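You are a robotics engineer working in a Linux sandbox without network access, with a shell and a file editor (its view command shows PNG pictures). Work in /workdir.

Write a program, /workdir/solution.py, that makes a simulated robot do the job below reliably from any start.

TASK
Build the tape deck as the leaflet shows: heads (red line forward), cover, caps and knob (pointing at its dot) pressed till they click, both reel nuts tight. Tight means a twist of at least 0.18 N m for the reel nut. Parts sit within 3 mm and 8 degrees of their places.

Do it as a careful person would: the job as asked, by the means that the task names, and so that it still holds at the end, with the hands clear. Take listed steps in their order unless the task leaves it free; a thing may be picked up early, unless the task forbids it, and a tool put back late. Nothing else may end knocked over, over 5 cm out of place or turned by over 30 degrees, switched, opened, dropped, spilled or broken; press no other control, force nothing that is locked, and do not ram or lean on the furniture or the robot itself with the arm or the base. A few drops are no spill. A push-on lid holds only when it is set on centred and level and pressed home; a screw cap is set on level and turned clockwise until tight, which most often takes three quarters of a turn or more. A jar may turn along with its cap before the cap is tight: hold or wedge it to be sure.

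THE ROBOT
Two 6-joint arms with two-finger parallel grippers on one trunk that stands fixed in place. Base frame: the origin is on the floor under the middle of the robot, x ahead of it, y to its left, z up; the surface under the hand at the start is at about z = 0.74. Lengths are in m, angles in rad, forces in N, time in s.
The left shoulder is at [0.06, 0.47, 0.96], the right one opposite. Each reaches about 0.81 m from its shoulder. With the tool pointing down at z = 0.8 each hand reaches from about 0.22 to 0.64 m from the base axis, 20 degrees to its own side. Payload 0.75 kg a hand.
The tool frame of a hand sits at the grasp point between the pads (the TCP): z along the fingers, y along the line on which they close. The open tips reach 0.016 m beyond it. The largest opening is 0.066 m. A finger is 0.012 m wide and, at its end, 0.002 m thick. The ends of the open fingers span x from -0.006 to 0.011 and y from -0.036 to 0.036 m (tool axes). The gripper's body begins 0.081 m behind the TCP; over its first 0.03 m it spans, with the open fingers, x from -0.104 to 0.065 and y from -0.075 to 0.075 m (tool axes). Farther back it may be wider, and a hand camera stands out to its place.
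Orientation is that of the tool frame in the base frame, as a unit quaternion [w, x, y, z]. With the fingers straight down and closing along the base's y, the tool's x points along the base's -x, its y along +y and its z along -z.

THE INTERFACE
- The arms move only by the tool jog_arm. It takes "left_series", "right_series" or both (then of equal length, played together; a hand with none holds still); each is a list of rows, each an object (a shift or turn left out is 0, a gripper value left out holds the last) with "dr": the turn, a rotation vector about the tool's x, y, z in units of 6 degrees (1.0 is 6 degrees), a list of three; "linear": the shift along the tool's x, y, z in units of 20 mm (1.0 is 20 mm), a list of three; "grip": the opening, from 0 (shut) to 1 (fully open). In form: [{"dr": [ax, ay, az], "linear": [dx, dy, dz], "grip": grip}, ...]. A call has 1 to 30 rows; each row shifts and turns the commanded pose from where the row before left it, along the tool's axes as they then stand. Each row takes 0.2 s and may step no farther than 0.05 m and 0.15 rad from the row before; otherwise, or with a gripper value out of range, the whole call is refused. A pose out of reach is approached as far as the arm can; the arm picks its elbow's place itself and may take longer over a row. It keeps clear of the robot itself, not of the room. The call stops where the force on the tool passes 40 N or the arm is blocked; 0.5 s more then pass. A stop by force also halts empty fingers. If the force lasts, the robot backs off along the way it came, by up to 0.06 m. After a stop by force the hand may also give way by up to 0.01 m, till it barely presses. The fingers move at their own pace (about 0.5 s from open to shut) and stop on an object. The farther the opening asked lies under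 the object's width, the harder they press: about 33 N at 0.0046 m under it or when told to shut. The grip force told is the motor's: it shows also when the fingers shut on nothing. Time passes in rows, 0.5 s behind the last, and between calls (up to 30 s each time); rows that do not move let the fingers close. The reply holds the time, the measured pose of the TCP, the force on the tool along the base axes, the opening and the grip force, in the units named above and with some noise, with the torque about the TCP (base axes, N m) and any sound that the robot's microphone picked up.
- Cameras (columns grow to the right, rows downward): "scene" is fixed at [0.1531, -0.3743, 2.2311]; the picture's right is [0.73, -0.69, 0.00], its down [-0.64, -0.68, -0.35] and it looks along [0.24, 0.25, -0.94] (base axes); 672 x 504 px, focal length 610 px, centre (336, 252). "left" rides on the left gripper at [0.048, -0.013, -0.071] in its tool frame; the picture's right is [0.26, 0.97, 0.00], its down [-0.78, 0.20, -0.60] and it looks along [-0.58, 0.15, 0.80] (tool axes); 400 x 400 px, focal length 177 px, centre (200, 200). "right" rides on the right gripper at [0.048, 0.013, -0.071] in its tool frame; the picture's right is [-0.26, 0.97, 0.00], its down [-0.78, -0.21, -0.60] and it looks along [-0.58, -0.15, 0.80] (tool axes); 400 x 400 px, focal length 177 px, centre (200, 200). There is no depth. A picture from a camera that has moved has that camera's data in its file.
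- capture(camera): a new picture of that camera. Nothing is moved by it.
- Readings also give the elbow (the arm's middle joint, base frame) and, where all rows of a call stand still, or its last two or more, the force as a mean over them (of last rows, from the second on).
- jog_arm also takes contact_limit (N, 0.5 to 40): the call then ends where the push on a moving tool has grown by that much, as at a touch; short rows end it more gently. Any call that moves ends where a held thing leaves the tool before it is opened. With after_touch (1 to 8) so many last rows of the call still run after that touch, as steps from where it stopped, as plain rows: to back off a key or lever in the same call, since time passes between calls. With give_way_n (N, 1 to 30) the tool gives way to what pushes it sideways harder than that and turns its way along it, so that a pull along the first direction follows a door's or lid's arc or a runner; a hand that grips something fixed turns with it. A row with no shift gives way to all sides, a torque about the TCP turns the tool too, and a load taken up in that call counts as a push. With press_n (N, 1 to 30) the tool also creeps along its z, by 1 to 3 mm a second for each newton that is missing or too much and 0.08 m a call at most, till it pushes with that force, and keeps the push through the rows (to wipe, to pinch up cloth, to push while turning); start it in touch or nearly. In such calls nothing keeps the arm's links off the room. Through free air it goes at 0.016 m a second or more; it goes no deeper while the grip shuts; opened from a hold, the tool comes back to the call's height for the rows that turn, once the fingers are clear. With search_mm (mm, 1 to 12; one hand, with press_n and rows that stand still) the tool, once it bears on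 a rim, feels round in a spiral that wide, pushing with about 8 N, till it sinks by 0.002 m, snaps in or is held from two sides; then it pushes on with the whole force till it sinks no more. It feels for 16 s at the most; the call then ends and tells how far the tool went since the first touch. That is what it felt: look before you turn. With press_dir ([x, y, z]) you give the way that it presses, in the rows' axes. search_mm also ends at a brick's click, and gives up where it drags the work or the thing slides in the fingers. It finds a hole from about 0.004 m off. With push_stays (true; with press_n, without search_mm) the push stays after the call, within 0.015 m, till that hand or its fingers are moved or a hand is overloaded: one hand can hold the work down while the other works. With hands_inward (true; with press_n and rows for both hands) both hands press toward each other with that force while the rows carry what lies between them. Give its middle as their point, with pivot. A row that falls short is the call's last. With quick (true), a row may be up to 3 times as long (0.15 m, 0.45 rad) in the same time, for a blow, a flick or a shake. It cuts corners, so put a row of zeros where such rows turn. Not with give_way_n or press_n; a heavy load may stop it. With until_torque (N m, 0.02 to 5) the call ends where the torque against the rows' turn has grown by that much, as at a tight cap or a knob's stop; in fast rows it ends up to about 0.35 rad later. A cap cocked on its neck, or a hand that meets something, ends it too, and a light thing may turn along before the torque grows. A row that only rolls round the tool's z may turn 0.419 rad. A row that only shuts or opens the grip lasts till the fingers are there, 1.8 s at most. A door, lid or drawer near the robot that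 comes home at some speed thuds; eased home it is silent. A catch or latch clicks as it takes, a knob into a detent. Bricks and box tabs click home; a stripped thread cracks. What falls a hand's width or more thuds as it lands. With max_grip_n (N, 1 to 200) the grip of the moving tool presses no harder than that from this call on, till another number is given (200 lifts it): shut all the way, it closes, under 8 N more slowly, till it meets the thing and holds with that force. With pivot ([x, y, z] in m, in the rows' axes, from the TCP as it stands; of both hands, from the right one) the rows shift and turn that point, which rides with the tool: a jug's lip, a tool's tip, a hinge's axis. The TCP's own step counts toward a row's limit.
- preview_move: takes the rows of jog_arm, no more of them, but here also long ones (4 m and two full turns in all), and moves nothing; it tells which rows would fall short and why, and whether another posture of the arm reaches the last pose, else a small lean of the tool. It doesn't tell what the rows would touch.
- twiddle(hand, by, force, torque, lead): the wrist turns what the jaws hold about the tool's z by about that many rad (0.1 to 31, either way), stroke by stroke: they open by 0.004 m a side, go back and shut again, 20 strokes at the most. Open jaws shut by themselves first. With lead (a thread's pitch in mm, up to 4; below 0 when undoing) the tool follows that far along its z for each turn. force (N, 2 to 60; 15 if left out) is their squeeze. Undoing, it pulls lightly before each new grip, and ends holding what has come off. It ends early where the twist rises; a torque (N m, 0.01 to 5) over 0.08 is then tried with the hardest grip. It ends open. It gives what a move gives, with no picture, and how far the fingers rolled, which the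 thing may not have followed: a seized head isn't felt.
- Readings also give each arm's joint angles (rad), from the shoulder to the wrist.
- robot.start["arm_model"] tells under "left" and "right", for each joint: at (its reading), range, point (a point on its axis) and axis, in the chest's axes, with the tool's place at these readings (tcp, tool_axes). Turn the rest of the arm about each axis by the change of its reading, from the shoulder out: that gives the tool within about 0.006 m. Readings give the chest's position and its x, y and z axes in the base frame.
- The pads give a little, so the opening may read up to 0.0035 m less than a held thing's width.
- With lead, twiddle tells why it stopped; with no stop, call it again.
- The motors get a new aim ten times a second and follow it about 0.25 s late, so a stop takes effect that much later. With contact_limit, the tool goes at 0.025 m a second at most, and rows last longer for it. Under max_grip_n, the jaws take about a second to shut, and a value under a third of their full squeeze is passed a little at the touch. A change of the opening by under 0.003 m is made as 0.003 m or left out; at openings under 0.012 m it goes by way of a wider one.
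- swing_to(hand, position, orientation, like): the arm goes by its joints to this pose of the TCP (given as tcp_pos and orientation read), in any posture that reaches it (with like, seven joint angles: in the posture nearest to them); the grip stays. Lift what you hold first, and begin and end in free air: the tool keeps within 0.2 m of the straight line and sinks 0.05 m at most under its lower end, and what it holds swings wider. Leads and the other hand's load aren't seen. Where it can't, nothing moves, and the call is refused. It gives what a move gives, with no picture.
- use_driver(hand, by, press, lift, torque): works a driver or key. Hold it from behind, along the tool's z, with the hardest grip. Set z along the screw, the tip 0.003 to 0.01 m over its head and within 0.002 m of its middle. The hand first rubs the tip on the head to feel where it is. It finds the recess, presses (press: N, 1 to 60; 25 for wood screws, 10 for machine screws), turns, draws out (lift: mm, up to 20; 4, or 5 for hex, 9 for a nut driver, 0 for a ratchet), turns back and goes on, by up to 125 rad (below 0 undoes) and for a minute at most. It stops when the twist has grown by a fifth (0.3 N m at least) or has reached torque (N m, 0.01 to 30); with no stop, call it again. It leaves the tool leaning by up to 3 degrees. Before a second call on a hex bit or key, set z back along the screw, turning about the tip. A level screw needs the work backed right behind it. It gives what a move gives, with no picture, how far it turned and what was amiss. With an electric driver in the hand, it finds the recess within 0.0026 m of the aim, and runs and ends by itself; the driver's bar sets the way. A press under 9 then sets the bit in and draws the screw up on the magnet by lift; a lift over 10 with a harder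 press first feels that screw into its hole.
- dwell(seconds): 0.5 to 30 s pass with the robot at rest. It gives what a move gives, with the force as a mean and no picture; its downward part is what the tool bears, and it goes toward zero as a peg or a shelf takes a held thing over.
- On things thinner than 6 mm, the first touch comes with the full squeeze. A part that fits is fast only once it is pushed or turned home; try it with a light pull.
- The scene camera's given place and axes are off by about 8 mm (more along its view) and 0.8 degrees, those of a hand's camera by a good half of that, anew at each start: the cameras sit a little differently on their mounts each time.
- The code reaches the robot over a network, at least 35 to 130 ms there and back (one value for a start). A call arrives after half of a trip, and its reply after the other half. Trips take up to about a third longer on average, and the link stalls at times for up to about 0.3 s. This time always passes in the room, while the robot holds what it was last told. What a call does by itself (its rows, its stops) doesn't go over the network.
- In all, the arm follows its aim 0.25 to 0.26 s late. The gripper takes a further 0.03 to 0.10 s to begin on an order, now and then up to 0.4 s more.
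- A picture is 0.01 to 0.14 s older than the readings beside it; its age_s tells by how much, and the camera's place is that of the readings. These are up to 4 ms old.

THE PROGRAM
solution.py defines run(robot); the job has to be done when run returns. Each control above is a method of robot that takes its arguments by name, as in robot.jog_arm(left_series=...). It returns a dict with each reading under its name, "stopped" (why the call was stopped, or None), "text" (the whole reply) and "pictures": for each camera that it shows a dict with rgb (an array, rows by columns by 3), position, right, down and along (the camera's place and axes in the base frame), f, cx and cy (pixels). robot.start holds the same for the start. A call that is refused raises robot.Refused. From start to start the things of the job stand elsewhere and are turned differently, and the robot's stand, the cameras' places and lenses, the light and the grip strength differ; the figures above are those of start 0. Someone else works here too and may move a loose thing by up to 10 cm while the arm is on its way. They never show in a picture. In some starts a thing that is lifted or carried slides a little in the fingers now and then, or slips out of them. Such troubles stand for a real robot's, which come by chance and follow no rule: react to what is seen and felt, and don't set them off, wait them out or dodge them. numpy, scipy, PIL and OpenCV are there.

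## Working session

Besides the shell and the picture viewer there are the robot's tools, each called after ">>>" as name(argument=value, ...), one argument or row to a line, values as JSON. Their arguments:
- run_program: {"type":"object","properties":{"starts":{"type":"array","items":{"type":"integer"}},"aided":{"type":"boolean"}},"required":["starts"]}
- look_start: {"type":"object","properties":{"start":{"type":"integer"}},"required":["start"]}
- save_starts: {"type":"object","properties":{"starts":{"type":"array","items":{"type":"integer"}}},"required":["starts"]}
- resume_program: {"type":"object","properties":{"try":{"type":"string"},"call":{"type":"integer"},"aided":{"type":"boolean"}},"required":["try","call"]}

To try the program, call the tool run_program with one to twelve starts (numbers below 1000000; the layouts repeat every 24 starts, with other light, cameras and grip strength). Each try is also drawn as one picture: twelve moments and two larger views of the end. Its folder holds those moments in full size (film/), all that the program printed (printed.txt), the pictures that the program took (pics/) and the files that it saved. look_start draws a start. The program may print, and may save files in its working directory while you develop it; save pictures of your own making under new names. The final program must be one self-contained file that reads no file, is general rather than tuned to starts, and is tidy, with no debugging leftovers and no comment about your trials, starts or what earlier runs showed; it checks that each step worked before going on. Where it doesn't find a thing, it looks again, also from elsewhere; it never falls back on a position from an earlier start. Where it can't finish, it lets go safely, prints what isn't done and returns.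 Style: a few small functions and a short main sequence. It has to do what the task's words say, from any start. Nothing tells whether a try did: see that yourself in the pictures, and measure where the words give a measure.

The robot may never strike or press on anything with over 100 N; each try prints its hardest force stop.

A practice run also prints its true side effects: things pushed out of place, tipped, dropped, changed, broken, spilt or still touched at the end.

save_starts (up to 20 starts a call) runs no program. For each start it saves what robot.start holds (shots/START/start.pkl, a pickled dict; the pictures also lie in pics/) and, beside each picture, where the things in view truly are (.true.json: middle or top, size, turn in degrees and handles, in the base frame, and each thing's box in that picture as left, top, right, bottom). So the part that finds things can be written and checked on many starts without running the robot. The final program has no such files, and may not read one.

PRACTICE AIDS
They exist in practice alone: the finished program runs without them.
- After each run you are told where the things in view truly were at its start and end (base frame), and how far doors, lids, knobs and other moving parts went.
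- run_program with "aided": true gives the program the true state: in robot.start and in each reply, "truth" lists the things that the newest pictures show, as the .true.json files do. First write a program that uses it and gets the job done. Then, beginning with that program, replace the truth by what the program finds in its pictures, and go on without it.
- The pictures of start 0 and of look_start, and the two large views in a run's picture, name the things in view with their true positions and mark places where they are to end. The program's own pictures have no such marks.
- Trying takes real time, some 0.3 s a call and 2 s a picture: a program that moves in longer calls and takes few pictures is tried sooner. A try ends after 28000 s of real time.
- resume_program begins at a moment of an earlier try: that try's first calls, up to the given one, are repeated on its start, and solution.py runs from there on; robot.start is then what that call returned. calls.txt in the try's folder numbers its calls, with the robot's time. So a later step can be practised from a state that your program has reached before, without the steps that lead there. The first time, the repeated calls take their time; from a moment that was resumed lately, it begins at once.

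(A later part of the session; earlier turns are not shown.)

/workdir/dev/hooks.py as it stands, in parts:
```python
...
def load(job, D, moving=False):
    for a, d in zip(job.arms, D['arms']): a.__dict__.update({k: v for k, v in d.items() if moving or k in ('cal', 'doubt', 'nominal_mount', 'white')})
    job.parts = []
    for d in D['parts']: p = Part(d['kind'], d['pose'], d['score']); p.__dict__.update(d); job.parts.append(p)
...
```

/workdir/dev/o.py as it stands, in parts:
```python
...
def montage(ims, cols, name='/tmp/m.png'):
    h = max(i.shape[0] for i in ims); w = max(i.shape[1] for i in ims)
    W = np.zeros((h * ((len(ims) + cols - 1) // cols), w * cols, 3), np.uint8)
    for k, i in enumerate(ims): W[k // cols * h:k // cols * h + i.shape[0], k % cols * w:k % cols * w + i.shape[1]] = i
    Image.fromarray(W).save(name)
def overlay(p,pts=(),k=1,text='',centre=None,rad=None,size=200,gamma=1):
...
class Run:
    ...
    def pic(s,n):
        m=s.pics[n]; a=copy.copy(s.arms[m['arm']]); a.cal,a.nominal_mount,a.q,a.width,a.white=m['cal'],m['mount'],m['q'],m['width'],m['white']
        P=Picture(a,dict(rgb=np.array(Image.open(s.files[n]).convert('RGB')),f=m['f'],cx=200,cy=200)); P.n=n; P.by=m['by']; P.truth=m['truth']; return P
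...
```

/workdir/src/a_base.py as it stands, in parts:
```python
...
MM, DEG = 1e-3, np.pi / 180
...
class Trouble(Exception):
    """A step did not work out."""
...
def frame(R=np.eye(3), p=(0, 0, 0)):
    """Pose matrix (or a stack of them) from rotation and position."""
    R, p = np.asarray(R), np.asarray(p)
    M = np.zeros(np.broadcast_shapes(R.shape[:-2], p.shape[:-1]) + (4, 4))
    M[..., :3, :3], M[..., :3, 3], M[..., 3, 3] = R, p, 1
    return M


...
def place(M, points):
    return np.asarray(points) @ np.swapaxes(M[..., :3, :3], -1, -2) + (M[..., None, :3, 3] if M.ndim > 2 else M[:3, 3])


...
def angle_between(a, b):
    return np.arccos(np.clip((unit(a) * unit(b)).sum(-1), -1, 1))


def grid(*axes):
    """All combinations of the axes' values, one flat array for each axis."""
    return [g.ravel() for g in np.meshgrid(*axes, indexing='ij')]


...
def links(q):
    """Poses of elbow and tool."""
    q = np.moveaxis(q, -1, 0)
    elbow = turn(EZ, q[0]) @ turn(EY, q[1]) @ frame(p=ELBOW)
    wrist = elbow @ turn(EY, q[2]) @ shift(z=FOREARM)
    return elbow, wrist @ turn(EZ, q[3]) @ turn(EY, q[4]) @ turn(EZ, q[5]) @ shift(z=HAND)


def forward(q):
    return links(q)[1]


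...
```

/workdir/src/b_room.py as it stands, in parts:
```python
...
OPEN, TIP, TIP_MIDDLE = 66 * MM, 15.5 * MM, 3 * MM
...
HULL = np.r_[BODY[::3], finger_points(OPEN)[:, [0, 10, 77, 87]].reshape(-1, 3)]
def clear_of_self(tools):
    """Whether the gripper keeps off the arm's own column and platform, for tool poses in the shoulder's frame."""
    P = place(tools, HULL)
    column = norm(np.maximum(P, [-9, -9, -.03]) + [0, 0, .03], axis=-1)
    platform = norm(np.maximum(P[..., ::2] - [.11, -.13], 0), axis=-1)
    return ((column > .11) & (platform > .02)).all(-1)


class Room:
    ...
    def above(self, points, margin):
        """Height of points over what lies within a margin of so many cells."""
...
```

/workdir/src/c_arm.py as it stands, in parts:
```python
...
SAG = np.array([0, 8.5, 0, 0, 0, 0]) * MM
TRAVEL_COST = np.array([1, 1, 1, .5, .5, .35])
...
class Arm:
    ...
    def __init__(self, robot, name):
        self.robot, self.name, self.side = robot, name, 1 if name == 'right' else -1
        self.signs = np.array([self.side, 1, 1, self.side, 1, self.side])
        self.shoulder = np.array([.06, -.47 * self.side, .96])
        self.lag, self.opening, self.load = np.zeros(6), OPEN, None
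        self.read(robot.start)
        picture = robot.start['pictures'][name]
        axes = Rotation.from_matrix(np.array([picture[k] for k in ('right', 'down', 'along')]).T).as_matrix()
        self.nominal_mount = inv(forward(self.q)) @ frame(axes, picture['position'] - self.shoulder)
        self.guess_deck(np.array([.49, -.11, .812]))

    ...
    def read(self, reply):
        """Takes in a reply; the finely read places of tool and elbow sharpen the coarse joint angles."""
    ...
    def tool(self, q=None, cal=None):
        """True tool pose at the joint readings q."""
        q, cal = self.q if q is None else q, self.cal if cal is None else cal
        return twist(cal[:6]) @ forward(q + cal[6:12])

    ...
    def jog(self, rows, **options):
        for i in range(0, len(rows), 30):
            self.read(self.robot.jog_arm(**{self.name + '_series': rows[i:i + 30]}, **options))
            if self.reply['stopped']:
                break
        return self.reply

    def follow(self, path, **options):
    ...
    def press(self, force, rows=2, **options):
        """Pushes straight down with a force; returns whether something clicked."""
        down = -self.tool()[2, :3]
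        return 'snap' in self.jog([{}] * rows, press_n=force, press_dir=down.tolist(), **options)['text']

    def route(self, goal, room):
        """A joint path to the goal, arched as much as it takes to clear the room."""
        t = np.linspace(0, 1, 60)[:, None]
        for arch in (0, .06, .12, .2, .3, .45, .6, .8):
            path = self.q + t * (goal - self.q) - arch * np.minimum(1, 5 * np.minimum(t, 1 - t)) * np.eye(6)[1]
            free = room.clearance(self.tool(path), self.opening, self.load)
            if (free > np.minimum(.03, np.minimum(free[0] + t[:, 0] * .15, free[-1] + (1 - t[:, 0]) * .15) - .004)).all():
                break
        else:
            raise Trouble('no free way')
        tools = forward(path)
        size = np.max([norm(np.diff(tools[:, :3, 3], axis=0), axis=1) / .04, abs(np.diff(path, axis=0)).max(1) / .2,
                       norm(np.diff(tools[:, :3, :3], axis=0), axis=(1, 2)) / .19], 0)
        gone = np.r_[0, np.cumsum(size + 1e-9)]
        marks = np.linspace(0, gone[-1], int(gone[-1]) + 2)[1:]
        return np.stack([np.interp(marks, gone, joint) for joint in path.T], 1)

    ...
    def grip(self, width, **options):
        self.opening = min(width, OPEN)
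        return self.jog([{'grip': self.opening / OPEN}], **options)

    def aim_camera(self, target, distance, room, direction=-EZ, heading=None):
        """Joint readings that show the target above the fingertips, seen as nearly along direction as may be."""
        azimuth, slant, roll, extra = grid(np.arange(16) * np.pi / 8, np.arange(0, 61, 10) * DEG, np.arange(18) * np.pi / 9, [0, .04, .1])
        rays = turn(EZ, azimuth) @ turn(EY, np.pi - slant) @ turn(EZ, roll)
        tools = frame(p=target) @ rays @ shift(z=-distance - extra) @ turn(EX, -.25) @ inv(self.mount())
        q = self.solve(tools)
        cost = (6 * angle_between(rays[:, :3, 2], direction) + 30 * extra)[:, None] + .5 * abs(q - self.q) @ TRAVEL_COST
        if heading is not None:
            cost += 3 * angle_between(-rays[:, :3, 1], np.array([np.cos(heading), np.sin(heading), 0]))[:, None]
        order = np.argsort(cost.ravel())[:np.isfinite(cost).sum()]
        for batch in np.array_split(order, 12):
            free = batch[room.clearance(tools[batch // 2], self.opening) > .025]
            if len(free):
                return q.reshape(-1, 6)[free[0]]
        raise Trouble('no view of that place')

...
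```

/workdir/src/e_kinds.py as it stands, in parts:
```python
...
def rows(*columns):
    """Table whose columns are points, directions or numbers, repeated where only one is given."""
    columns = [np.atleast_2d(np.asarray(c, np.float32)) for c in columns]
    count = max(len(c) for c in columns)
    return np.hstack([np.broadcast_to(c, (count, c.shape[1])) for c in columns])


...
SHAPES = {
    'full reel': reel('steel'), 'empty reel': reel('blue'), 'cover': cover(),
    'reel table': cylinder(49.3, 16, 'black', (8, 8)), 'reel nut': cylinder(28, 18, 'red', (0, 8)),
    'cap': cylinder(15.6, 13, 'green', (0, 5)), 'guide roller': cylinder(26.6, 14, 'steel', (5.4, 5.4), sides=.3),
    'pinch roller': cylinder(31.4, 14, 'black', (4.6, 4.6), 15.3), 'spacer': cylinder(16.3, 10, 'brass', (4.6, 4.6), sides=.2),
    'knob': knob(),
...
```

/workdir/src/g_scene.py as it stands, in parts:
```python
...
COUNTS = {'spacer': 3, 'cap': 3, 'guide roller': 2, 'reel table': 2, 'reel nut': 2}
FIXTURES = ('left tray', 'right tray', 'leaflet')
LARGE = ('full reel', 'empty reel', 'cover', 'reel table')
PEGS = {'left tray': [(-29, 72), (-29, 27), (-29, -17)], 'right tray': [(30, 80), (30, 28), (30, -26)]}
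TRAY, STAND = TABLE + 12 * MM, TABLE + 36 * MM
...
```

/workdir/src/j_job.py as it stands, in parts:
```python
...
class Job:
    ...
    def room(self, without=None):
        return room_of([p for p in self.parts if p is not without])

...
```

View /workdir/start0/pics/000_scene.png

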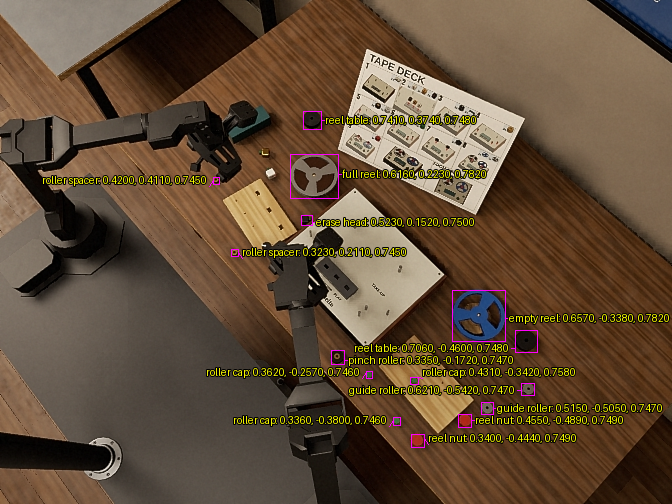

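```bash
cd /workdir && ls runs | tail -20; cat runs/018_start30/dev.txt | cut -c1-200 | head -80; ls /tmp/*.pkl
```

```text
013_start2
013_start20
013_start23
013_start5
013_start9
014_start24
014_start25
014_start27
014_start28
014_start29
014_start30
014_start31
014_start32
015_start28
016_start28
017_start24
017_start30
018_start24
018_start30
019_start30
   0     0 loaded /workdir/runs/017_start30/stock.pkl
   2     7 ==== do reel table
   8    15 inspected reel table [161.8  413.39 -66.5 ] up [0. 0. 1.] score 1.16
   8    15 move left tool z [ 0.05 -0.61 -0.79] x [ 0.07 -0.79  0.61] cost 1.3
  11    18 hover reel table score 1.15 moved [0. 0. 0.] [ 0.02 -0.38  0.  ]
  15    23 at grasp, miss in tool [-0.3   0.41 -0.97 -4.13 -0.38 -4.03]
  16    24 gripped 45.0 of 49.3 miss in tool [ 0.09 -1.74 -0.55  4.86  2.87 -2.09]
  18    26 in hand score 0.91 was 0.85 shift [ 0.21 -0.06  0.41] turn [0.   3.68 0.  ]
  18    26 next True [58. 80.  8.] up [0. 0. 1.] tool z [ 0.21 -0.57 -0.79] cost 0.5
  25    38 brought True [ 0.66  0.29 40.11]
  27    45 searched False [ 0.47 -0.41  1.12] stopped in row 2 (left hand): it sank and bears again, or is held from two sides; the commanded pose is now the measured one
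  29    48 pressed False [ 0.53 -0.62  0.81] None
  35    55 ==== reel_test full reel (58, 80) 27 14
  41    65 reel [101.02 271.   -32.5 ] [0. 0. 1.] 1.0335114
  41    65 cost 0.016534375835795867 q [-0.66  0.66  2.12 -0.05 -0.74 -1.52] tool z [ 0.73 -0.51 -0.45] clear -0.0031502263238465215
  50    80 miss [-0.63  1.15 -0.9  -5.74 -1.78 -6.2 ]
  52    81 gripped 0.0133 of 17.04794528661407 [-0.86  1.3  -0.45 -6.66  1.1  -1.1 ]
  55    82 width 0.013 score 0.5079964 centre in grasp frame [ 0.05 -2.18 -2.51] axis [ 0.06 -0.02  1.  ]
  57    83 width 0.0119 score 0.4622184 centre in grasp frame [ -1.73  -2.42 -21.44] axis [ 0.36 -0.02  0.93]
  59    85 width 0.0115 score 0.30567604 centre in grasp frame [-10.95  -3.34 -29.22] axis [0.58 0.06 0.81]
  59    85 cost inf q [nan nan nan nan nan nan] tool z [0.99 0.04 0.15] free -0.07927556339196146
  59    85 TROUBLE Trouble('a pose is out of reach') 
  60    86 ==== do reel table
  68   103 inspected reel table [ 185.7  -387.73  -66.5 ] up [0. 0. 1.] score 1.12
  68   103 move right tool z [-0.05 -0.12 -0.99] x [-0.34 -0.93  0.13] cost 0.2
  72   112 hover reel table score 1.26 moved [0. 0. 0.] [0.02 0.24 0.  ]
  82   127 at grasp, miss in tool [-0.26 -1.4  -3.87  4.52 -7.24  0.68]
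  83   129 gripped 49.0 of 49.3 miss in tool [-0.15 -1.25 -3.6   3.88 -7.22  1.73]
  85   130 in hand score 1.01 was 0.81 shift [-0.33  0.12  2.58] turn [0.   0.05 0.  ]
  85   130 next True [ 58. -80.   8.] up [0. 0. 1.] tool z [-0.13  0.   -0.99] cost 0.1
  92   142 brought True [-0.47  0.09 40.31]
  94   162 searched False [0.68 0.36 2.22] None
  96   165 pressed False [0.51 0.21 2.36] None
 102   170 ==== reel_test empty reel (58, -80) 30 10
 108   178 reel [ 176.21 -269.7   -32.5 ] [0. 0. 1.] 0.9894303
 108   178 cost 0.06798302652648133 q [ 0.12  0.57  2.3   0.02 -0.81 -1.61] tool z [ 0.86  0.08 -0.5 ] clear -0.00056569860407207
 117   193 miss [-0.18  0.74 -0.98  1.34  1.18  5.93]
 119   194 gripped 0.0022 of 15.392304845413264 [ 0.09  1.49 -0.21 -5.93 -1.73  1.92]
 122   195 width 0.0011 score 0.5740306 centre in grasp frame [  0.16   0.77 -10.01] axis [ 0.08 -0.02  1.  ]
 124   196 width 0.0007 score 0.55163836 centre in grasp frame [ -2.49   1.01 -25.11] axis [ 0.33 -0.01  0.95]
 126   198 width 0.0007 score 0.5744703 centre in grasp frame [ -6.09  -1.1  -37.53] axis [ 0.52 -0.01  0.86]
 126   198 cost 0.11521229434557825 q [-0.07  0.79  2.09  1.77  1.5   1.79] tool z [0.29 0.96 0.02] free 0.007126891488639552
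 130   211 again 0.47993276 [-0.26 -0.4   4.17] [0.01 0.   0.  ]
 134   215 brought [ 0.16 -0.33 24.99]
 135   226 searched [ 3.09  0.81 -2.77] stopped in row 2 (right hand): it sank and bears again, or is held from two sides; the commanded pose is now the measured one
 142   235 ==== do reel nut
 148   245 inspected reel nut [ -56.97 -376.06  -55.43] up [-0.08  0.15  0.99] score 1.27
 148   245 move right tool z [ 0.1   0.14 -0.99] x [0.59 0.79 0.17] cost 0.5
 151   249 hover reel nut score 0.95 moved [0. 0. 0.] [-0.74 -0.51  0.  ]
 156   256 at grasp, miss in tool [-0.31  0.01 -0.69  4.48  0.4   0.04]
 157   257 gripped 26.3 of 28.0 miss in tool [-1.04  0.21 -0.35  2.37 -3.22 -3.41]
 159   258 in hand score 0.80 was 0.42 shift [-2.2  -0.24  2.62] turn [  0.   -11.81   0.  ]
 159   258 next True [ 58. -80.  37.] up [0. 0. 1.] tool z [ 0.  0. -1.] cost 0.1
 167   273 brought True [ 0.37  0.11 13.13]
 169   284 searched False [0.17 0.09 5.88] stopped in row 2 (right hand): it sank and bears again, or is held from two sides; the commanded pose is now the measured one
 171   287 pressed False [0.21 0.09 5.8 ] None
/tmp/fits.pkl
/tmp/parts11.pkl
/tmp/parts14.pkl
/tmp/parts17.pkl
/tmp/parts19.pkl
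/tmp/parts2.pkl
/tmp/parts24.pkl
/tmp/parts25.pkl
/tmp/parts27.pkl
/tmp/parts28.pkl
/tmp/parts29.pkl
/tmp/parts30.pkl
/tmp/parts31.pkl
```

```bash
cd /workdir && cat runs/017_start24/dev.txt | cut -c1-180 | head -100; grep press runs/017_start24/jog.txt | cut -c1-420 | head -12
```

```text
  80   116 ==== STEP 0 erase head
  92   140 inspected erase head [ -5.36 203.76 -64.5 ] up [ 0. -1.  0.] score 1.27
  92   140 TROUBLE Trouble('no way to grasp the erase head') 
  92   140 ==== STEP 1 record head
 104   166 inspected record head [ 49.92 429.34 -64.5 ] up [ 0. -1.  0.] score 1.22
 104   166 move left tool z [-0.12  0.13 -0.98] x [-0.68  0.72  0.17] cost 5.7
 107   174 hover record head score 1.52 moved [ 0.   -0.    0.01] [0.11 0.24 0.  ]
 117   189 at grasp, miss in tool [ 0.26 -0.97 -0.14  0.54 -0.68  1.84]
 118   190 gripped 20.7 of 22.000000000000004 miss in tool [ 0.32 -0.73  0.46 -5.53  4.69  7.15]
 120   191 in hand score 1.00 was 0.98 shift [ 0.47 -0.01 -0.59] turn [-0.   -0.05 -0.  ]
 120   191 next False [-199.33  -30.    -64.5 ] up [ 0. -1.  0.] tool z [ 0.15 -0.09 -0.98] cost 5.6
 125   203 brought True [ 0.3  -0.01  5.09]
 127   204 set down [ 0.31 -1.43  1.07]
 145   237 inspected record head [-198.91  -31.88  -64.5 ] up [ 0. -1.  0.] score 1.07
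 145   237 move right tool z [ 0.67 -0.38 -0.64] x [-0.56  0.32 -0.77] cost 2.4
 148   244 hover record head score 0.70 moved [ 0.   -0.   -0.05] [0.06 0.05 0.  ]
 153   251 at grasp, miss in tool [ 0.1   1.04  0.56 -0.58 -0.52  0.69]
 154   252 gripped 20.7 of 22.000000000000004 miss in tool [ 0.31  1.61  0.84 -0.58 -1.54  1.45]
 156   254 in hand score 0.65 was 0.42 shift [0.21 0.38 0.28] turn [ 0.    2.33 -0.  ]
 156   254 next True [-68.  12.  20.] up [0. 0. 1.] tool z [ 0.    0.64 -0.77] cost 0.6
 160   262 brought True [ 0.05 -0.46 10.81]
 162   277 searched False [ 0.24 -0.02  0.39] stopped in row 2 (right hand): it sank and bears again, or is held from two sides; the commanded pose is now the measured one
 164   280 pressed False [ 0.75  1.17 -0.19] None
 170   287 ==== STEP 2 play head
 184   314 inspected play head [ 16.9  371.12 -64.5 ] up [ 0. -1.  0.] score 1.64
 184   314 move left tool z [ 0.04  0.17 -0.98] x [0.21 0.96 0.17] cost 5.1
 187   323 hover play head score 1.96 moved [ 0.   -0.   -0.01] [-0.38 -0.24  0.  ]
 197   338 at grasp, miss in tool [ 0.16 -1.75  1.36 10.38  1.47  0.93]
 198   339 gripped 20.7 of 22.000000000000004 miss in tool [-0.11 -1.16  1.49  7.03  2.78  2.04]
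 200   340 in hand score 1.08 was 0.81 shift [ 0.53 -0.23  0.67] turn [ 0.   -0.93 -0.  ]
 200   340 next False [-199.33  -30.    -63.  ] up [ 0. -1.  0.] tool z [ 0.11 -0.13 -0.98] cost 5.5
 207   354 brought True [-0.06  0.34  4.74]
 209   356 set down [ 0.23 -0.46  0.37]
 226   388 inspected play head [-199.04  -30.87  -64.5 ] up [ 0. -1.  0.] score 1.47
 226   388 move right tool z [ 0.42 -0.49 -0.77] x [-0.5   0.58 -0.64] cost 2.0
 230   398 hover play head score 1.99 moved [-0.  0. -0.] [0.96 0.02 0.  ]
 238   410 at grasp, miss in tool [-1.13 -1.05  1.16  0.75 -2.57 -1.4 ]
 239   411 gripped 20.7 of 22.000000000000004 miss in tool [-0.97 -0.21  1.37  2.31 -5.52 -0.05]
 241   412 in hand score 0.87 was 0.73 shift [-1.24  0.54  1.57] turn [ 0.   -3.16 -0.  ]
 241   412 next True [-68.  -25.   21.5] up [0. 0. 1.] tool z [ 0.    0.77 -0.64] cost 1.4
 247   425 brought True [ 0.26  0.57 11.58]
 249   434 searched False [ 0.31 -0.35  1.  ] stopped in row 2 (right hand): it sank and bears again, or is held from two sides; the commanded pose is now the measured one
 251   437 pressed False [ 0.65 -0.4   0.88] None
 257   444 ==== STEP 3 cover
 264   456 inspected cover [ 67.8  529.34 -57.  ] up [0. 0. 1.] score 1.46
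 264   456 move left tool z [ 0.49 -0.09 -0.87] x [ 0.85 -0.15  0.5 ] cost 1.5
 268   468 hover cover score 1.68 moved [0. 0. 0.] [-0.26  0.19  0.  ]
 278   484 at grasp, miss in tool [-1.88  0.81  1.2  -1.49 -3.44 -8.33]
 279   485 gripped 39.1 of 48.00000000000003 miss in tool [-2.42  2.42  1.67 -4.78 -5.63 -6.87]
 280   487 TROUBLE Trouble('the cover is not in the fingers') 
 281   488 ==== STEP 4 knob
 288   501 inspected knob [-132.86  209.59  -54.  ] up [0. 0. 1.] score 1.35
 288   501 move left tool z [-0.04  0.12 -0.99] x [-0.3   0.94  0.13] cost 0.2
 291   507 hover knob score 1.50 moved [ 0.    0.   -0.01] [0.39 0.13 0.  ]
 301   522 at grasp, miss in tool [ 0.59 -0.35  0.62  2.98  3.36  1.22]
 302   523 gripped 24.1 of 25.0 miss in tool [ 0.73 -0.2   1.01  2.61  5.22 -0.02]
 304   525 in hand score 0.95 was 0.86 shift [ 1.61 -0.03 -2.12] turn [-0.   -6.38  0.  ]
 304   525 next True [-103.   124.5   10. ] up [0. 0. 1.] tool z [ 0.13 -0.03 -0.99] cost 0.1
 312   540 brought True [ 0.02  0.49 12.86]
 314   552 searched False [ 0.16  0.8  -0.33] stopped in row 2 (left hand): it sank and bears again, or is held from two sides; the commanded pose is now the measured one
 316   555 pressed False [ 1.    0.18 -0.88] None
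 322   565 ==== STEP 5 spacer
 330   582 inspected spacer [-171.     44.78  -69.07] up [0.14 0.08 0.99] score 1.18
 330   582 move left tool z [ 0.17  0.03 -0.99] x [ 0.88 -0.46  0.14] cost 1.2
 339   606 hover spacer score 1.32 moved [ 0. -0.  0.] [-0.1   0.57  0.  ]
 349   620 at grasp, miss in tool [-1.17 -1.03  1.77  3.5  -4.75  5.24]
 350   621 gripped 15.0 of 16.3 miss in tool [-0.62 -1.54  1.19  7.93 -1.72  2.32]
 352   623 in hand score 0.43 was 0.16 shift [-0.61  0.47  2.49] turn [0.   8.31 0.  ]
 352   623 next True [-40. 138.   5.] up [0. 0. 1.] tool z [-0.13 -0.22 -0.97] cost 0.1
 362   644 brought False [ 0.41 -0.28 37.11]
 364   662 searched False [0.82 0.83 4.62] stopped in row 2 (left hand): it sank and bears again, or is held from two sides; the commanded pose is now the measured one
 366   664 pressed False [0.92 0.64 1.78] None
 372   672 ==== STEP 8 guide roller
 379   685 inspected guide roller [ -10.42 -454.93  -67.5 ] up [0. 0. 1.] score 1.26
 379   685 move right tool z [ 0.56  0.24 -0.79] x [0.73 0.31 0.61] cost 1.7
 383   696 hover guide roller score 1.39 moved [ 0.  0. -0.] [-0.17  0.15  0.  ]
 391   708 at grasp, miss in tool [ 0.96  0.18 -0.8   1.6  -1.31  6.01]
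 392   709 gripped 24.5 of 26.6 miss in tool [ 2.3   1.05 -0.87 -2.77  5.35  2.78]
 394   711 in hand score 0.73 was 0.21 shift [ 0.75 -0.    1.57] turn [0.   0.05 0.  ]
 394   711 next True [-40. 138.  17.] up [0. 0. 1.] tool z [ 0.47  0.39 -0.79] cost 1.0
 403   733 brought True [-0.6   0.24 26.63]
 405   742 searched False [-0.27 -0.58 -0.52] stopped in row 2 (right hand): it sank and bears again, or is held from two sides; the commanded pose is now the measured one
 407   744 pressed False [ 1.55  0.76 -0.47] None
 413   751 ==== STEP 11 cap
 419   762 inspected cap [-162.77 -206.44  -68.  ] up [0. 0. 1.] score 1.26
 419   762 move right tool z [ 0.44 -0.42 -0.79] x [ 0.58 -0.55  0.61] cost 1.8
 422   770 hover cap score 1.33 moved [0. 0. 0.] [ 0.03 -0.13  0.  ]
 428   778 at grasp, miss in tool [ 0.61  0.96  0.3   0.1  -3.22  3.14]
 429   780 gripped 15.0 of 15.6 miss in tool [ 0.64  0.45  0.64 -0.89 -5.51  6.26]
 431   781 in hand score 0.78 was 0.58 shift [-0.28 -0.57  2.95] turn [0.   9.09 0.  ]
 431   781 next True [-40.  138.   30.5] up [0. 0. 1.] tool z [ 0.47  0.39 -0.79] cost 1.1
 438   796 brought True [ 0.4  -0.07 12.97]
 440   800 searched False [0.9  0.08 0.75] stopped in row 2 (right hand): it sank and bears again, or is held from two sides; the commanded pose is now the measured one
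 442   802 pressed False [ 4.02  3.03 -1.04] None
 448   809 ==== STEP 14 reel table
 457   826 inspected reel table [215.82 423.94 -66.5 ] up [0. 0. 1.] score 1.15
 457   826 move left tool z [ 0.61 -0.   -0.79] x [ 0.79 -0.    0.61] cost 1.8
 460   829 hover reel table score 1.09 moved [ 0.  0. -0.] [-0.21 -0.25  0.  ]
 470   844 at grasp, miss in tool [-0.21  0.23  0.25 -0.38 -1.18 -0.01]
 471   845 gripped 44.900000000000006 of 49.3 miss in tool [ 0.62  1.79  0.69 -0.33  3.89 -0.29]
162 277.0 r press 2 {'press_n': 20, 'search_mm': 4} stopped in row 2 (right hand): it sank and bears again, or is held from two sides; the commanded pose is now the measured one q [ 629  715 1410  887  791 1589] tip [-67.81  15.44  16.99] w 20.7 F [-2.4, -1.8, 4.0] T [0.0, -0.03, -0.04] G 33.0 | right joints allow a turn about the tool's z of: [1.396, -4.538] / the right tool went since the first touch: [0.0005, -0.0
164 279.6 r press 10 {'press_n': 20}  q [ 625  720 1413  922  790 1550] tip [-67.31  16.7   16.49] w 20.7 F [-12.7, -14.3, 19.4] T [-0.57, 0.07, -0.36] G 32.7 | right joints allow a turn about the tool's z of: [1.396, -4.538]
249 434.1 r press 2 {'press_n': 20, 'search_mm': 4} stopped in row 2 (right hand): it sank and bears again, or is held from two sides; the commanded pose is now the measured one q [ 525  680 1612 1287  811 1135] tip [-67.61 -19.27  15.13] w 20.7 F [-2.5, -2.7, 2.0] T [-0.02, 0.12, 0.0] G 33.8 | right joints allow a turn about the tool's z of: [1.92, -4.189] / the right tool went since the first touch: [0.0, -0.0007, 
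251 436.7 r press 10 {'press_n': 20}  q [ 523  683 1612 1295  816 1119] tip [-67.28 -19.28  15.05] w 20.7 F [-10.9, -8.5, 17.0] T [-2.45, 0.37, -0.56] G 33.0 | right joints allow a turn about the tool's z of: [1.92, -4.189]
314 552.1 l press 2 {'press_n': 20, 'search_mm': 4} stopped in row 2 (left hand): it sank and bears again, or is held from two sides; the commanded pose is now the measured one q [-861  673 1335   92 1001 2480] tip [-101.04  124.79    2.93] w 23.8 F [-1.3, 0.7, 2.6] T [0.03, 0.02, -0.16] G 33.1 | left joints allow a turn about the tool's z of: [0.524, -5.411] / the left tool went since the first touch: [-0.0006, 0.00
316 554.8 l press 10 {'press_n': 20}  q [-862  672 1342   97  987 2480] tip [-100.15  124.13    2.4 ] w 23.8 F [-10.1, 10.2, 20.2] T [0.34, 0.16, -0.16] G 33.1 | left joints allow a turn about the tool's z of: [0.524, -5.411]
364 661.6 l press 2 {'press_n': 4, 'search_mm': 4} stopped in row 2 (left hand): it sank and bears again, or is held from two sides; the commanded pose is now the measured one q [ -626   874   956  -277  1278 -1613] tip [-39.06 138.99   7.8 ] w 14.6 F [1.0, -1.1, 0.3] T [0.03, -0.02, -0.01] G 33.1 | left joints allow a turn about the tool's z of: [4.538, -1.396] / the left tool went since the first touch: [-0.0009, 0
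366 664.3 l press 10 {'press_n': 4}  q [ -627   874   965  -278  1264 -1611] tip [-38.96 138.8    4.96] w 14.6 F [-3.2, 2.2, 3.3] T [0.14, 0.09, -0.01] G 33.3 | left joints allow a turn about the tool's z of: [4.538, -1.396]
405 741.7 r press 2 {'press_n': 4, 'search_mm': 4} stopped in row 2 (right hand): it sank and bears again, or is held from two sides; the commanded pose is now the measured one q [  975  1018   779  -290   753 -2714] tip [-37.89 139.35  16.4 ] w 24.1 F [-0.9, -1.1, 2.8] T [0.09, -0.06, 0.02] G 32.8 | right joints allow a turn about the tool's z of: [5.76, -0.349] / the right tool went since the first touch: [-0.0009,
407 744.4 r press 10 {'press_n': 4}  q [  974  1020   779  -298   739 -2707] tip [-36.08 140.68  16.49] w 23.1 F [-3.3, -4.5, 7.5] T [-0.01, 0.08, -0.02] G 32.8 | right joints allow a turn about the tool's z of: [5.76, -0.349]
440 799.9 r press 2 {'press_n': 20, 'search_mm': 4} stopped in row 2 (right hand): it sank and bears again, or is held from two sides; the commanded pose is now the measured one q [  971   968   853  -297   681 -2716] tip [-37.17 139.72  29.12] w 15.0 F [0.2, 0.1, -1.1] T [0.09, -0.12, 0.04] G 32.9 | right joints allow a turn about the tool's z of: [5.76, -0.349] / the right tool went since the first touch: [-0.0005,
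442 802.5 r press 10 {'press_n': 20}  q [  972   975   859  -325   643 -2692] tip [-34.01 142.71  27.41] w 15.0 F [-13.7, -18.3, 18.2] T [-0.08, 0.01, -0.03] G 33.1 | right joints allow a turn about the tool's z of: [5.76, -0.349]
```

```bash
cd /workdir && cat > /tmp/a.py <<'E'
exec(open('/workdir/dev/o.py').read())
D=pickle.load(open('dev/selfcol.pkl','rb')); print(type(D), len(D)); 
print([getattr(x,'shape',type(x)) for x in (D if not isinstance(D,dict) else D.values())][:6]); print(D[0] if isinstance(D,list) else '')
E
python3 /tmp/a.py; grep -h "robot's body" runs/01[789]*/jog.txt | cut -c1-330 | head; ls runs/017_start24 runs/017_start24/pics | head -30
```

```text
<class 'tuple'> 2
[(10606, 6), (165, 6)]

257 454.8 l follow 4   q [-1351  1086   771   219  1005  2602] tip [-187.47   -2.3   -50.66] w 20.9 F [-0.7, 4.6, 2.2] T [0.17, 0.16, -0.09] G 32.9 | left hand out of reach, approached as far as the arm can: row 3 (row 3: the arm would meet the robot's body; short by 0.014 m and 0.017 rad) / left joints allow a turn about the to
258 455.6 l settle 5   q [-1351  1086   771   216   996  2602] tip [-187.55   -4.19  -50.04] w 20.9 F [-0.8, 1.0, 4.1] T [0.3, 0.34, -0.2] G 33.4 | left hand out of reach, approached as far as the arm can: row 1 (row 1: the arm would meet the robot's body; short by 0.004 m and 0.017 rad) / left joints allow a turn about the tool
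259 456.4 l settle 5   q [-1351  1086   771   216   996  2602] tip [-187.55   -4.19  -50.04] w 20.9 F [1.2, 0.7, 4.9] T [0.33, 0.42, -0.2] G 32.7 | left hand out of reach, approached as far as the arm can: row 1 (row 1: the arm would meet the robot's body; short by 0.012 m and 0.017 rad) / left joints allow a turn about the tool
260 457.2 l settle 5   q [-1351  1086   771   216   995  2602] tip [-187.56   -4.3   -50.01] w 20.9 F [0.2, 1.4, 5.2] T [0.37, 0.44, -0.22] G 32.7 | left hand out of reach, approached as far as the arm can: row 1 (row 1: the arm would meet the robot's body; short by 0.011 m and 0.017 rad) / left joints allow a turn about the too
261 458.0 l settle 5   q [-1351  1086   772   216   994  2602] tip [-187.54   -4.38  -50.05] w 20.9 F [0.4, 2.1, 4.5] T [0.37, 0.42, -0.23] G 33.3 | left hand out of reach, approached as far as the arm can: row 1 (row 1: the arm would meet the robot's body; short by 0.01 m and 0.017 rad) / left joints allow a turn about the tool
262 458.8 l settle 5   q [-1351  1086   772   216   994  2602] tip [-187.54   -4.38  -50.05] w 20.9 F [0.6, 1.6, 4.4] T [0.36, 0.46, -0.18] G 33.2 | left hand out of reach, approached as far as the arm can: row 1 (row 1: the arm would meet the robot's body; short by 0.011 m and 0.017 rad) / left joints allow a turn about the too
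263 459.6 l settle 5   q [-1351  1086   772   216   994  2602] tip [-187.54   -4.38  -50.05] w 20.9 F [0.3, 1.2, 4.7] T [0.41, 0.43, -0.14] G 33.1 | left hand out of reach, approached as far as the arm can: row 1 (row 1: the arm would meet the robot's body; short by 0.011 m and 0.017 rad) / left joints allow a turn about the too
264 460.4 l settle 5   q [-1351  1086   772   216   994  2602] tip [-187.54   -4.38  -50.05] w 20.9 F [0.7, 0.5, 4.5] T [0.38, 0.44, -0.17] G 33.3 | left hand out of reach, approached as far as the arm can: row 1 (row 1: the arm would meet the robot's body; short by 0.011 m and 0.017 rad) / left joints allow a turn about the too
266 461.3 l follow 6   q [-1351  1086   772   216   994  2602] tip [-187.54   -4.38  -50.05] w 20.9 F [0.1, 2.1, 4.8] T [0.37, 0.48, -0.19] G 32.7 | left hand out of reach, approached as far as the arm can: row 1 (row 1: the arm would meet the robot's body; short by 0.007 m and 0.0 rad) / left joints allow a turn about the tool'
285 506.5 l follow 28   q [-1388   801  1294   745   554  2079] tip [-174.19    7.3     2.93] w 65.9 F [-1.2, 2.7, 1.4] T [0.13, 0.09, 0.02] G 0.0 | left hand out of reach, approached as far as the arm can: row 27 (row 27: the arm would meet the robot's body; short by 0.025 m and 0.035 rad) / left joints allow a turn about the t
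runs/017_start24:
calls.txt
dev.txt
film
film.png
jog.txt
meta.pkl
pics
printed.txt
solution.py
stock.pkl

runs/017_start24/pics:
000_left.json
000_left.png
000_right.json
000_right.png
000_scene.json
000_scene.png
004_right.json
004_right.png
006_right.json
006_right.png
009_right.json
009_right.png
011_right.json
011_right.png
013_right.json
013_right.png
017_right.json
```

```bash
cd /workdir && cat > /tmp/a.py <<'E'
exec(open('/workdir/dev/o.py').read())
G,B=pickle.load(open('dev/selfcol.pkl','rb'))
print('good rejected',(~clear_of_self(forward(G))).mean(),'bad accepted',clear_of_self(forward(B)).sum())
def parts(q):
    P=place(forward(q),HULL)
    column = norm(np.maximum(P, [-9, -9, -.03]) + [0, 0, .03], axis=-1).min(-1)
    platform = norm(np.maximum(P[..., ::2] - [.11, -.13], 0), axis=-1).min(-1)
    return column,platform
for q in ([-1351,1086,771,216,1005,2602],[-1388,801,1294,745,554,2079]):
    q=np.array(q)*1e-3; print(parts(q)); P=place(forward(q),HULL); i=P[:,0].argmin(); print(P[i], links(q)[0][:3,3], place(forward(q),[0,0,-.2]))
c,p=parts(B); i=(c>.11)&(p>.02); print(np.c_[B[i],c[i],p[i]])
c,p=parts(G); print(np.percentile(c,[0,.1,1,5]),np.percentile(p,[0,.1,1,5]))
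E
python3 /tmp/a.py; grep -l "robot's body" runs/01[789]*/jog.txt
```

```text
good rejected 0.06798038845936262 bad accepted 2
(np.float64(0.492724625500786), np.float64(0.001068142852516718))
[ 0.065 -0.524 -0.1  ] [ 0.064 -0.286  0.087] [ 0.127 -0.567  0.002]
(np.float64(0.46832375779114055), np.float64(0.0))
[ 0.059 -0.497 -0.105] [ 0.047 -0.253  0.166] [ 0.094 -0.508  0.016]
[[ 0.024 -0.123  2.812 -0.989  0.519 -0.668  0.116  0.036]
 [ 1.063  0.085  2.469 -0.546  0.796 -0.245  0.176  0.033]]
[0.05  0.062 0.089 0.116] [0.    0.    0.004 0.027]
runs/017_start30/jog.txt
```

```bash
cd /workdir && cat runs/01*/jog.txt 2>/dev/null | grep -o "stopped in row[^|]*" | sed -E 's/ q \[.*//; s/[0-9.]+/N/g' | sort | uniq -c | sort -rn | head; cat runs/017_start24/jog.txt | sed -n '/press/p' | head -3 | cut -c300-900; cat runs/018_start30/jog.txt | sed -n '/press/p' | cut -c1-700
```

```text
     20 stopped in row N (right hand): it sank and bears again, or is held from two sides; the commanded pose is now the measured one
     14 stopped in row N (left hand): it sank and bears again, or is held from two sides; the commanded pose is now the measured one
ght joints allow a turn about the tool's z of: [1.396, -4.538] / the right tool went since the first touch: [0.0005, -0.0006, -0.0077] / heard: snap / stopped in row 2 (right hand): it sank and bears again, or is held from two sides; the commanded pose is now the measured one

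ht joints allow a turn about the tool's z of: [1.92, -4.189] / the right tool went since the first touch: [0.0, -0.0007, -0.0065] / stopped in row 2 (right hand): it sank and bears again, or is held from two sides; the commanded pose is now the measured one
27 45.1 l press 2 {'press_n': 4, 'search_mm': 4} stopped in row 2 (left hand): it sank and bears again, or is held from two sides; the commanded pose is now the measured one q [ -834   947   961  -377   654 -2493] tip [59.05 77.95  7.12] w 45.0 F [-0.5, 1.5, -0.8] T [0.07, -0.02, 0.02] G 32.9 | left joints allow a turn about the tool's z of: [5.411, -0.524] / the left tool went since the first touch: [-0.0007, 0.0002, -0.0359] / stopped in row 2 (left hand): it sank and bears again, or is held from two sides; the commanded pose is now the measured one
29 47.8 l press 10 {'press_n': 4}  q [ -832   947   964  -390   649 -2478] tip [59.11 77.72  6.82] w 45.0 F [-4.8, 6.9, 6.4] T [0.21, 0.12, -0.03] G 33.1 | left joints allow a turn about the tool's z of: [5.411, -0.524]
94 162.2 r press 2 {'press_n': 4, 'search_mm': 4}  q [ 503  697 1273   32 1283  449] tip [ 58.62 -79.66   8.18] w 49.0 F [-2.2, 0.4, 8.2] T [0.12, 0.29, 0.02] G 33.2 | right joints allow a turn about the tool's z of: [2.618, -3.491] / the right tool went since the first touch: [0.0002, 0.0004, -0.0004]
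96 164.9 r press 10 {'press_n': 4}  q [ 504  693 1279   30 1278  450] tip [ 58.45 -79.82   8.32] w 49.0 F [-1.4, 0.0, 3.4] T [0.05, 0.13, -0.01] G 33.3 | right joints allow a turn about the tool's z of: [2.618, -3.491]
135 225.5 r press 2 {'press_n': 2, 'search_mm': 4} stopped in row 2 (right hand): it sank and bears again, or is held from two sides; the commanded pose is now the measured one q [ -62  840 2064 1792 1542 1775] tip [  41.38 -139.13   21.54] w 0.7 F [-0.1, -0.2, 0.0] T [0.0, 0.0, 0.04] G 33.2 | right joints allow a turn about the tool's z of: [1.222, -4.712] / the right tool went since the first touch: [0.0022, 0.001, -0.0197] / stopped in row 2 (right hand): it sank and bears again, or is held from two sides; the commanded pose is now the measured one
169 284.2 r press 2 {'press_n': 4, 'search_mm': 4} stopped in row 2 (right hand): it sank and bears again, or is held from two sides; the commanded pose is now the measured one q [ 528  566 1388  -29 1180  515] tip [ 59.18 -79.95  39.6 ] w 25.6 F [-1.0, -1.4, 4.1] T [0.28, -0.14, 0.03] G 33.4 | right joints allow a turn about the tool's z of: [2.443, -3.491] / the right tool went since the first touch: [-0.0002, -0.0002, -0.0027] / stopped in row 2 (right hand): it sank and bears again, or is held from two sides; the commanded pose is now the measured one
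171 286.9 r press 10 {'press_n': 4}  q [ 528  566 1388  -28 1180  515] tip [ 59.22 -79.95  39.51] w 25.6 F [-2.5, -2.7, 5.5] T [0.22, -0.02, 0.0] G 33.6 | right joints allow a turn about the tool's z of: [2.443, -3.491]
```

```bash
cd /workdir && cat > /tmp/a.py <<'E'
exec(open('/workdir/dev/o.py').read())
R=Run(18,30); print(list(R.pics))
ns=[n for n in R.pics if 36<=n<=59 or 103<=n<=142]
sel=[41,38,52,59,108,105,119,142]
sel=[min(ns,key=lambda n:abs(n-s)) for s in sel]
montage([overlay(R.pic(n),text=n,gamma=.7) for n in sel],4)
E
python3 /tmp/a.py
```

```text
[5, 8, 11, 18, 26, 28, 30, 35, 38, 41, 44, 51, 53, 55, 57, 59, 65, 68, 72, 85, 93, 95, 97, 102, 105, 108, 111, 118, 120, 122, 124, 126, 130, 134, 136, 139, 142, 145, 148, 151, 159, 168, 170, 172, 177]
```

View /tmp/m.png

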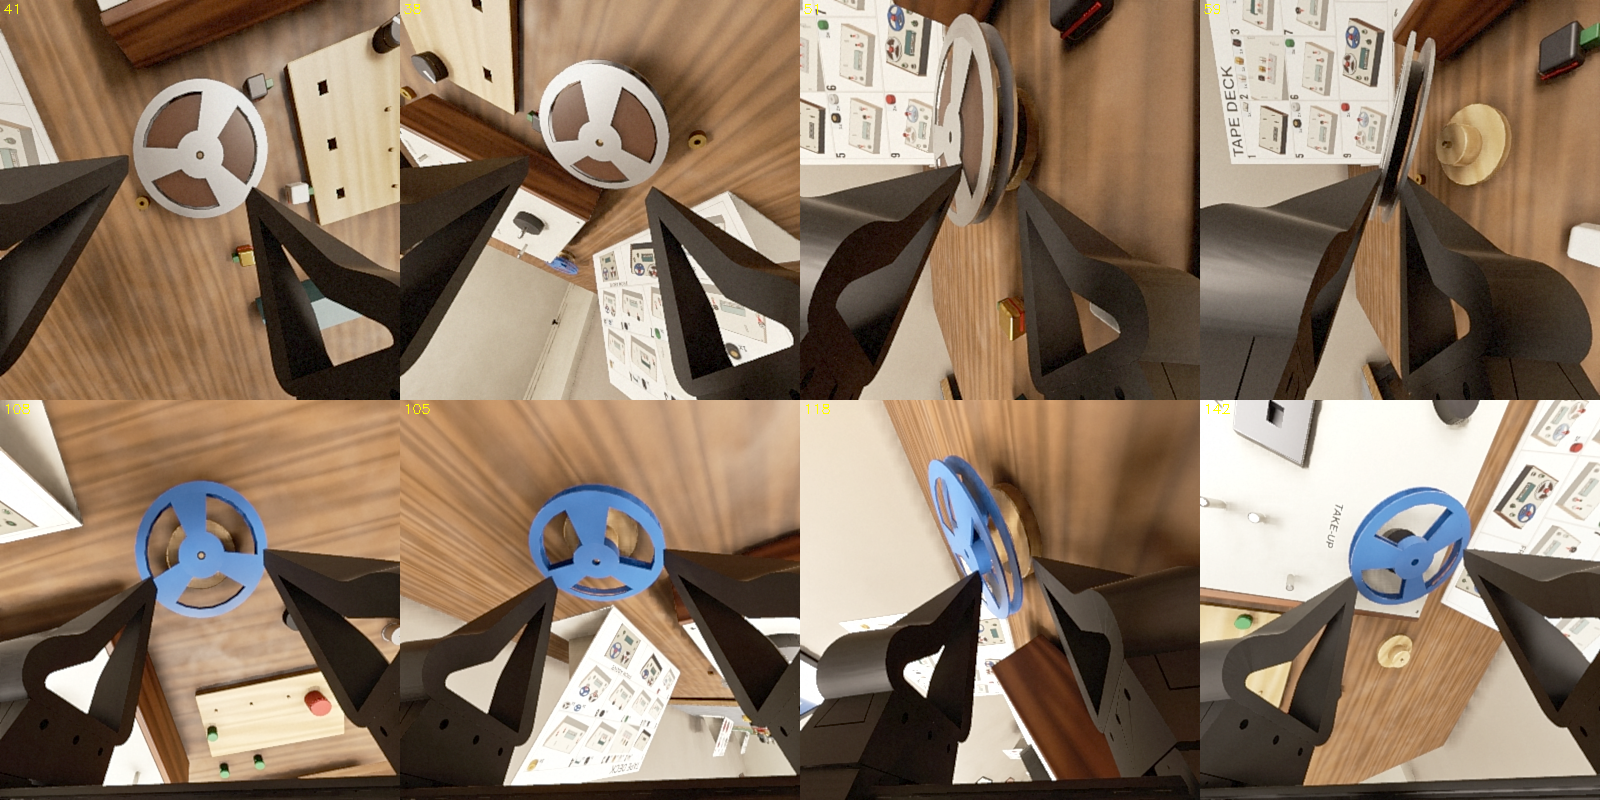

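```bash
cd /workdir && cp -r src /tmp/src_ctx4 && python3 - <<'E'
import re
def sub(f,a,b,n=1):
    s=open(f).read(); assert s.count(a)>=1,(f,a); open(f,'w').write(s.replace(a,b) if n==0 else s.replace(a,b,n))
f='src/c_arm.py'
sub(f,"""        self.lag, self.opening, self.load = np.zeros(6), OPEN, None
""","""        self.lag, self.opening, self.load, self.clicked = np.zeros(6), OPEN, None, False
""")
sub(f,"""            self.read(self.robot.jog_arm(**{self.name + '_series': rows[i:i + 30]}, **options))
            if self.reply['stopped']:
                break
        return self.reply
""","""            reply = self.read(self.robot.jog_arm(**{self.name + '_series': rows[i:i + 30]}, **options))
            self.clicked |= 'snap' in reply['text']
            if 'now the measured' in reply['text'] or 'press_n' in options:
                self.lag = SAG
            if self.load is not None and self.width < .4 * self.opening:
                raise Trouble('the part has slipped out of the fingers')
            if reply['stopped']:
                break
        return self.reply
""")
sub(f,'''        """Pushes straight down with a force; returns whether something clicked."""
        down = -self.tool()[2, :3]
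        return 'snap' in self.jog([{}] * rows, press_n=force, press_dir=down.tolist(), **options)['text']
''','''        """Pushes straight down with a force."""
        self.jog([{}] * rows, press_n=force, press_dir=(-self.tool()[2, :3]).tolist(), **options)
''')
sub(f,"""            if (free > np.minimum(.03, np.minimum(free[0] + t[:, 0] * .15, free[-1] + (1 - t[:, 0]) * .15) - .004)).all():
                break
""","""            wanted = np.minimum(.03, np.minimum(free[0] + t[:, 0] * .15, free[-1] + (1 - t[:, 0]) * .15) - .004)
            if (free > wanted).all() and clear_of_self(forward(path[10:-10])).all():
                break
""")
sub(f,"""        self.opening = min(width, OPEN)
        return self.jog([{'grip': self.opening / OPEN}], **options)
""","""        self.opening, self.load = min(width, OPEN), None
        if abs(self.width - self.opening) > MM:
            self.jog([{'grip': self.opening / OPEN}], **options)
""")
sub(f,"""        cost = (6 * angle_between(rays[:, :3, 2], direction) + 30 * extra)[:, None] + .5 * abs(q - self.q) @ TRAVEL_COST
""","""        beam = np.stack(grid([-.012, 0, .012], [-.012, 0, .012], np.arange(-.15, -.03, .008)), -1)
        hidden = (room.above(place(frame(p=target) @ rays[::54], beam), 0) < 0).reshape(-1, 9, len(beam) // 9).any(2).mean(1)
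        cost = 6 * angle_between(rays[:, :3, 2], direction) + 30 * extra + 8 * np.repeat(hidden, 54)
        cost = cost[:, None] + .5 * abs(q - self.q) @ TRAVEL_COST
""")
f='src/g_scene.py'
sub(f,"FIXTURES = ('left tray', 'right tray', 'leaflet')\n","FIXTURES = ('left tray', 'right tray', 'leaflet', 'stand')\n")
sub(f,"PEGS = {","SMALL = [kind for kind in SHAPES if kind not in FIXTURES + LARGE]\nPEGS = {")
E
cat > /tmp/edit.py <<'E'
def sub(f,a,b,n=1):
    f='/workdir/src/'+[x for x in __import__('os').listdir('/workdir/src') if x.startswith(f)][0]
    s=open(f).read(); assert s.count(a)>=1,(f,a); open(f,'w').write(s.replace(a,b) if n==0 else s.replace(a,b,n))
def between(f,a,b,new):
    f='/workdir/src/'+[x for x in __import__('os').listdir('/workdir/src') if x.startswith(f)][0]
    s=open(f).read(); i=s.index(a); j=len(s) if b is None else s.index(b,i+1); open(f,'w').write(s[:i]+new+s[j:])
E
cp /tmp/edit.py dev/edit.py
```

```text
(no output)
```

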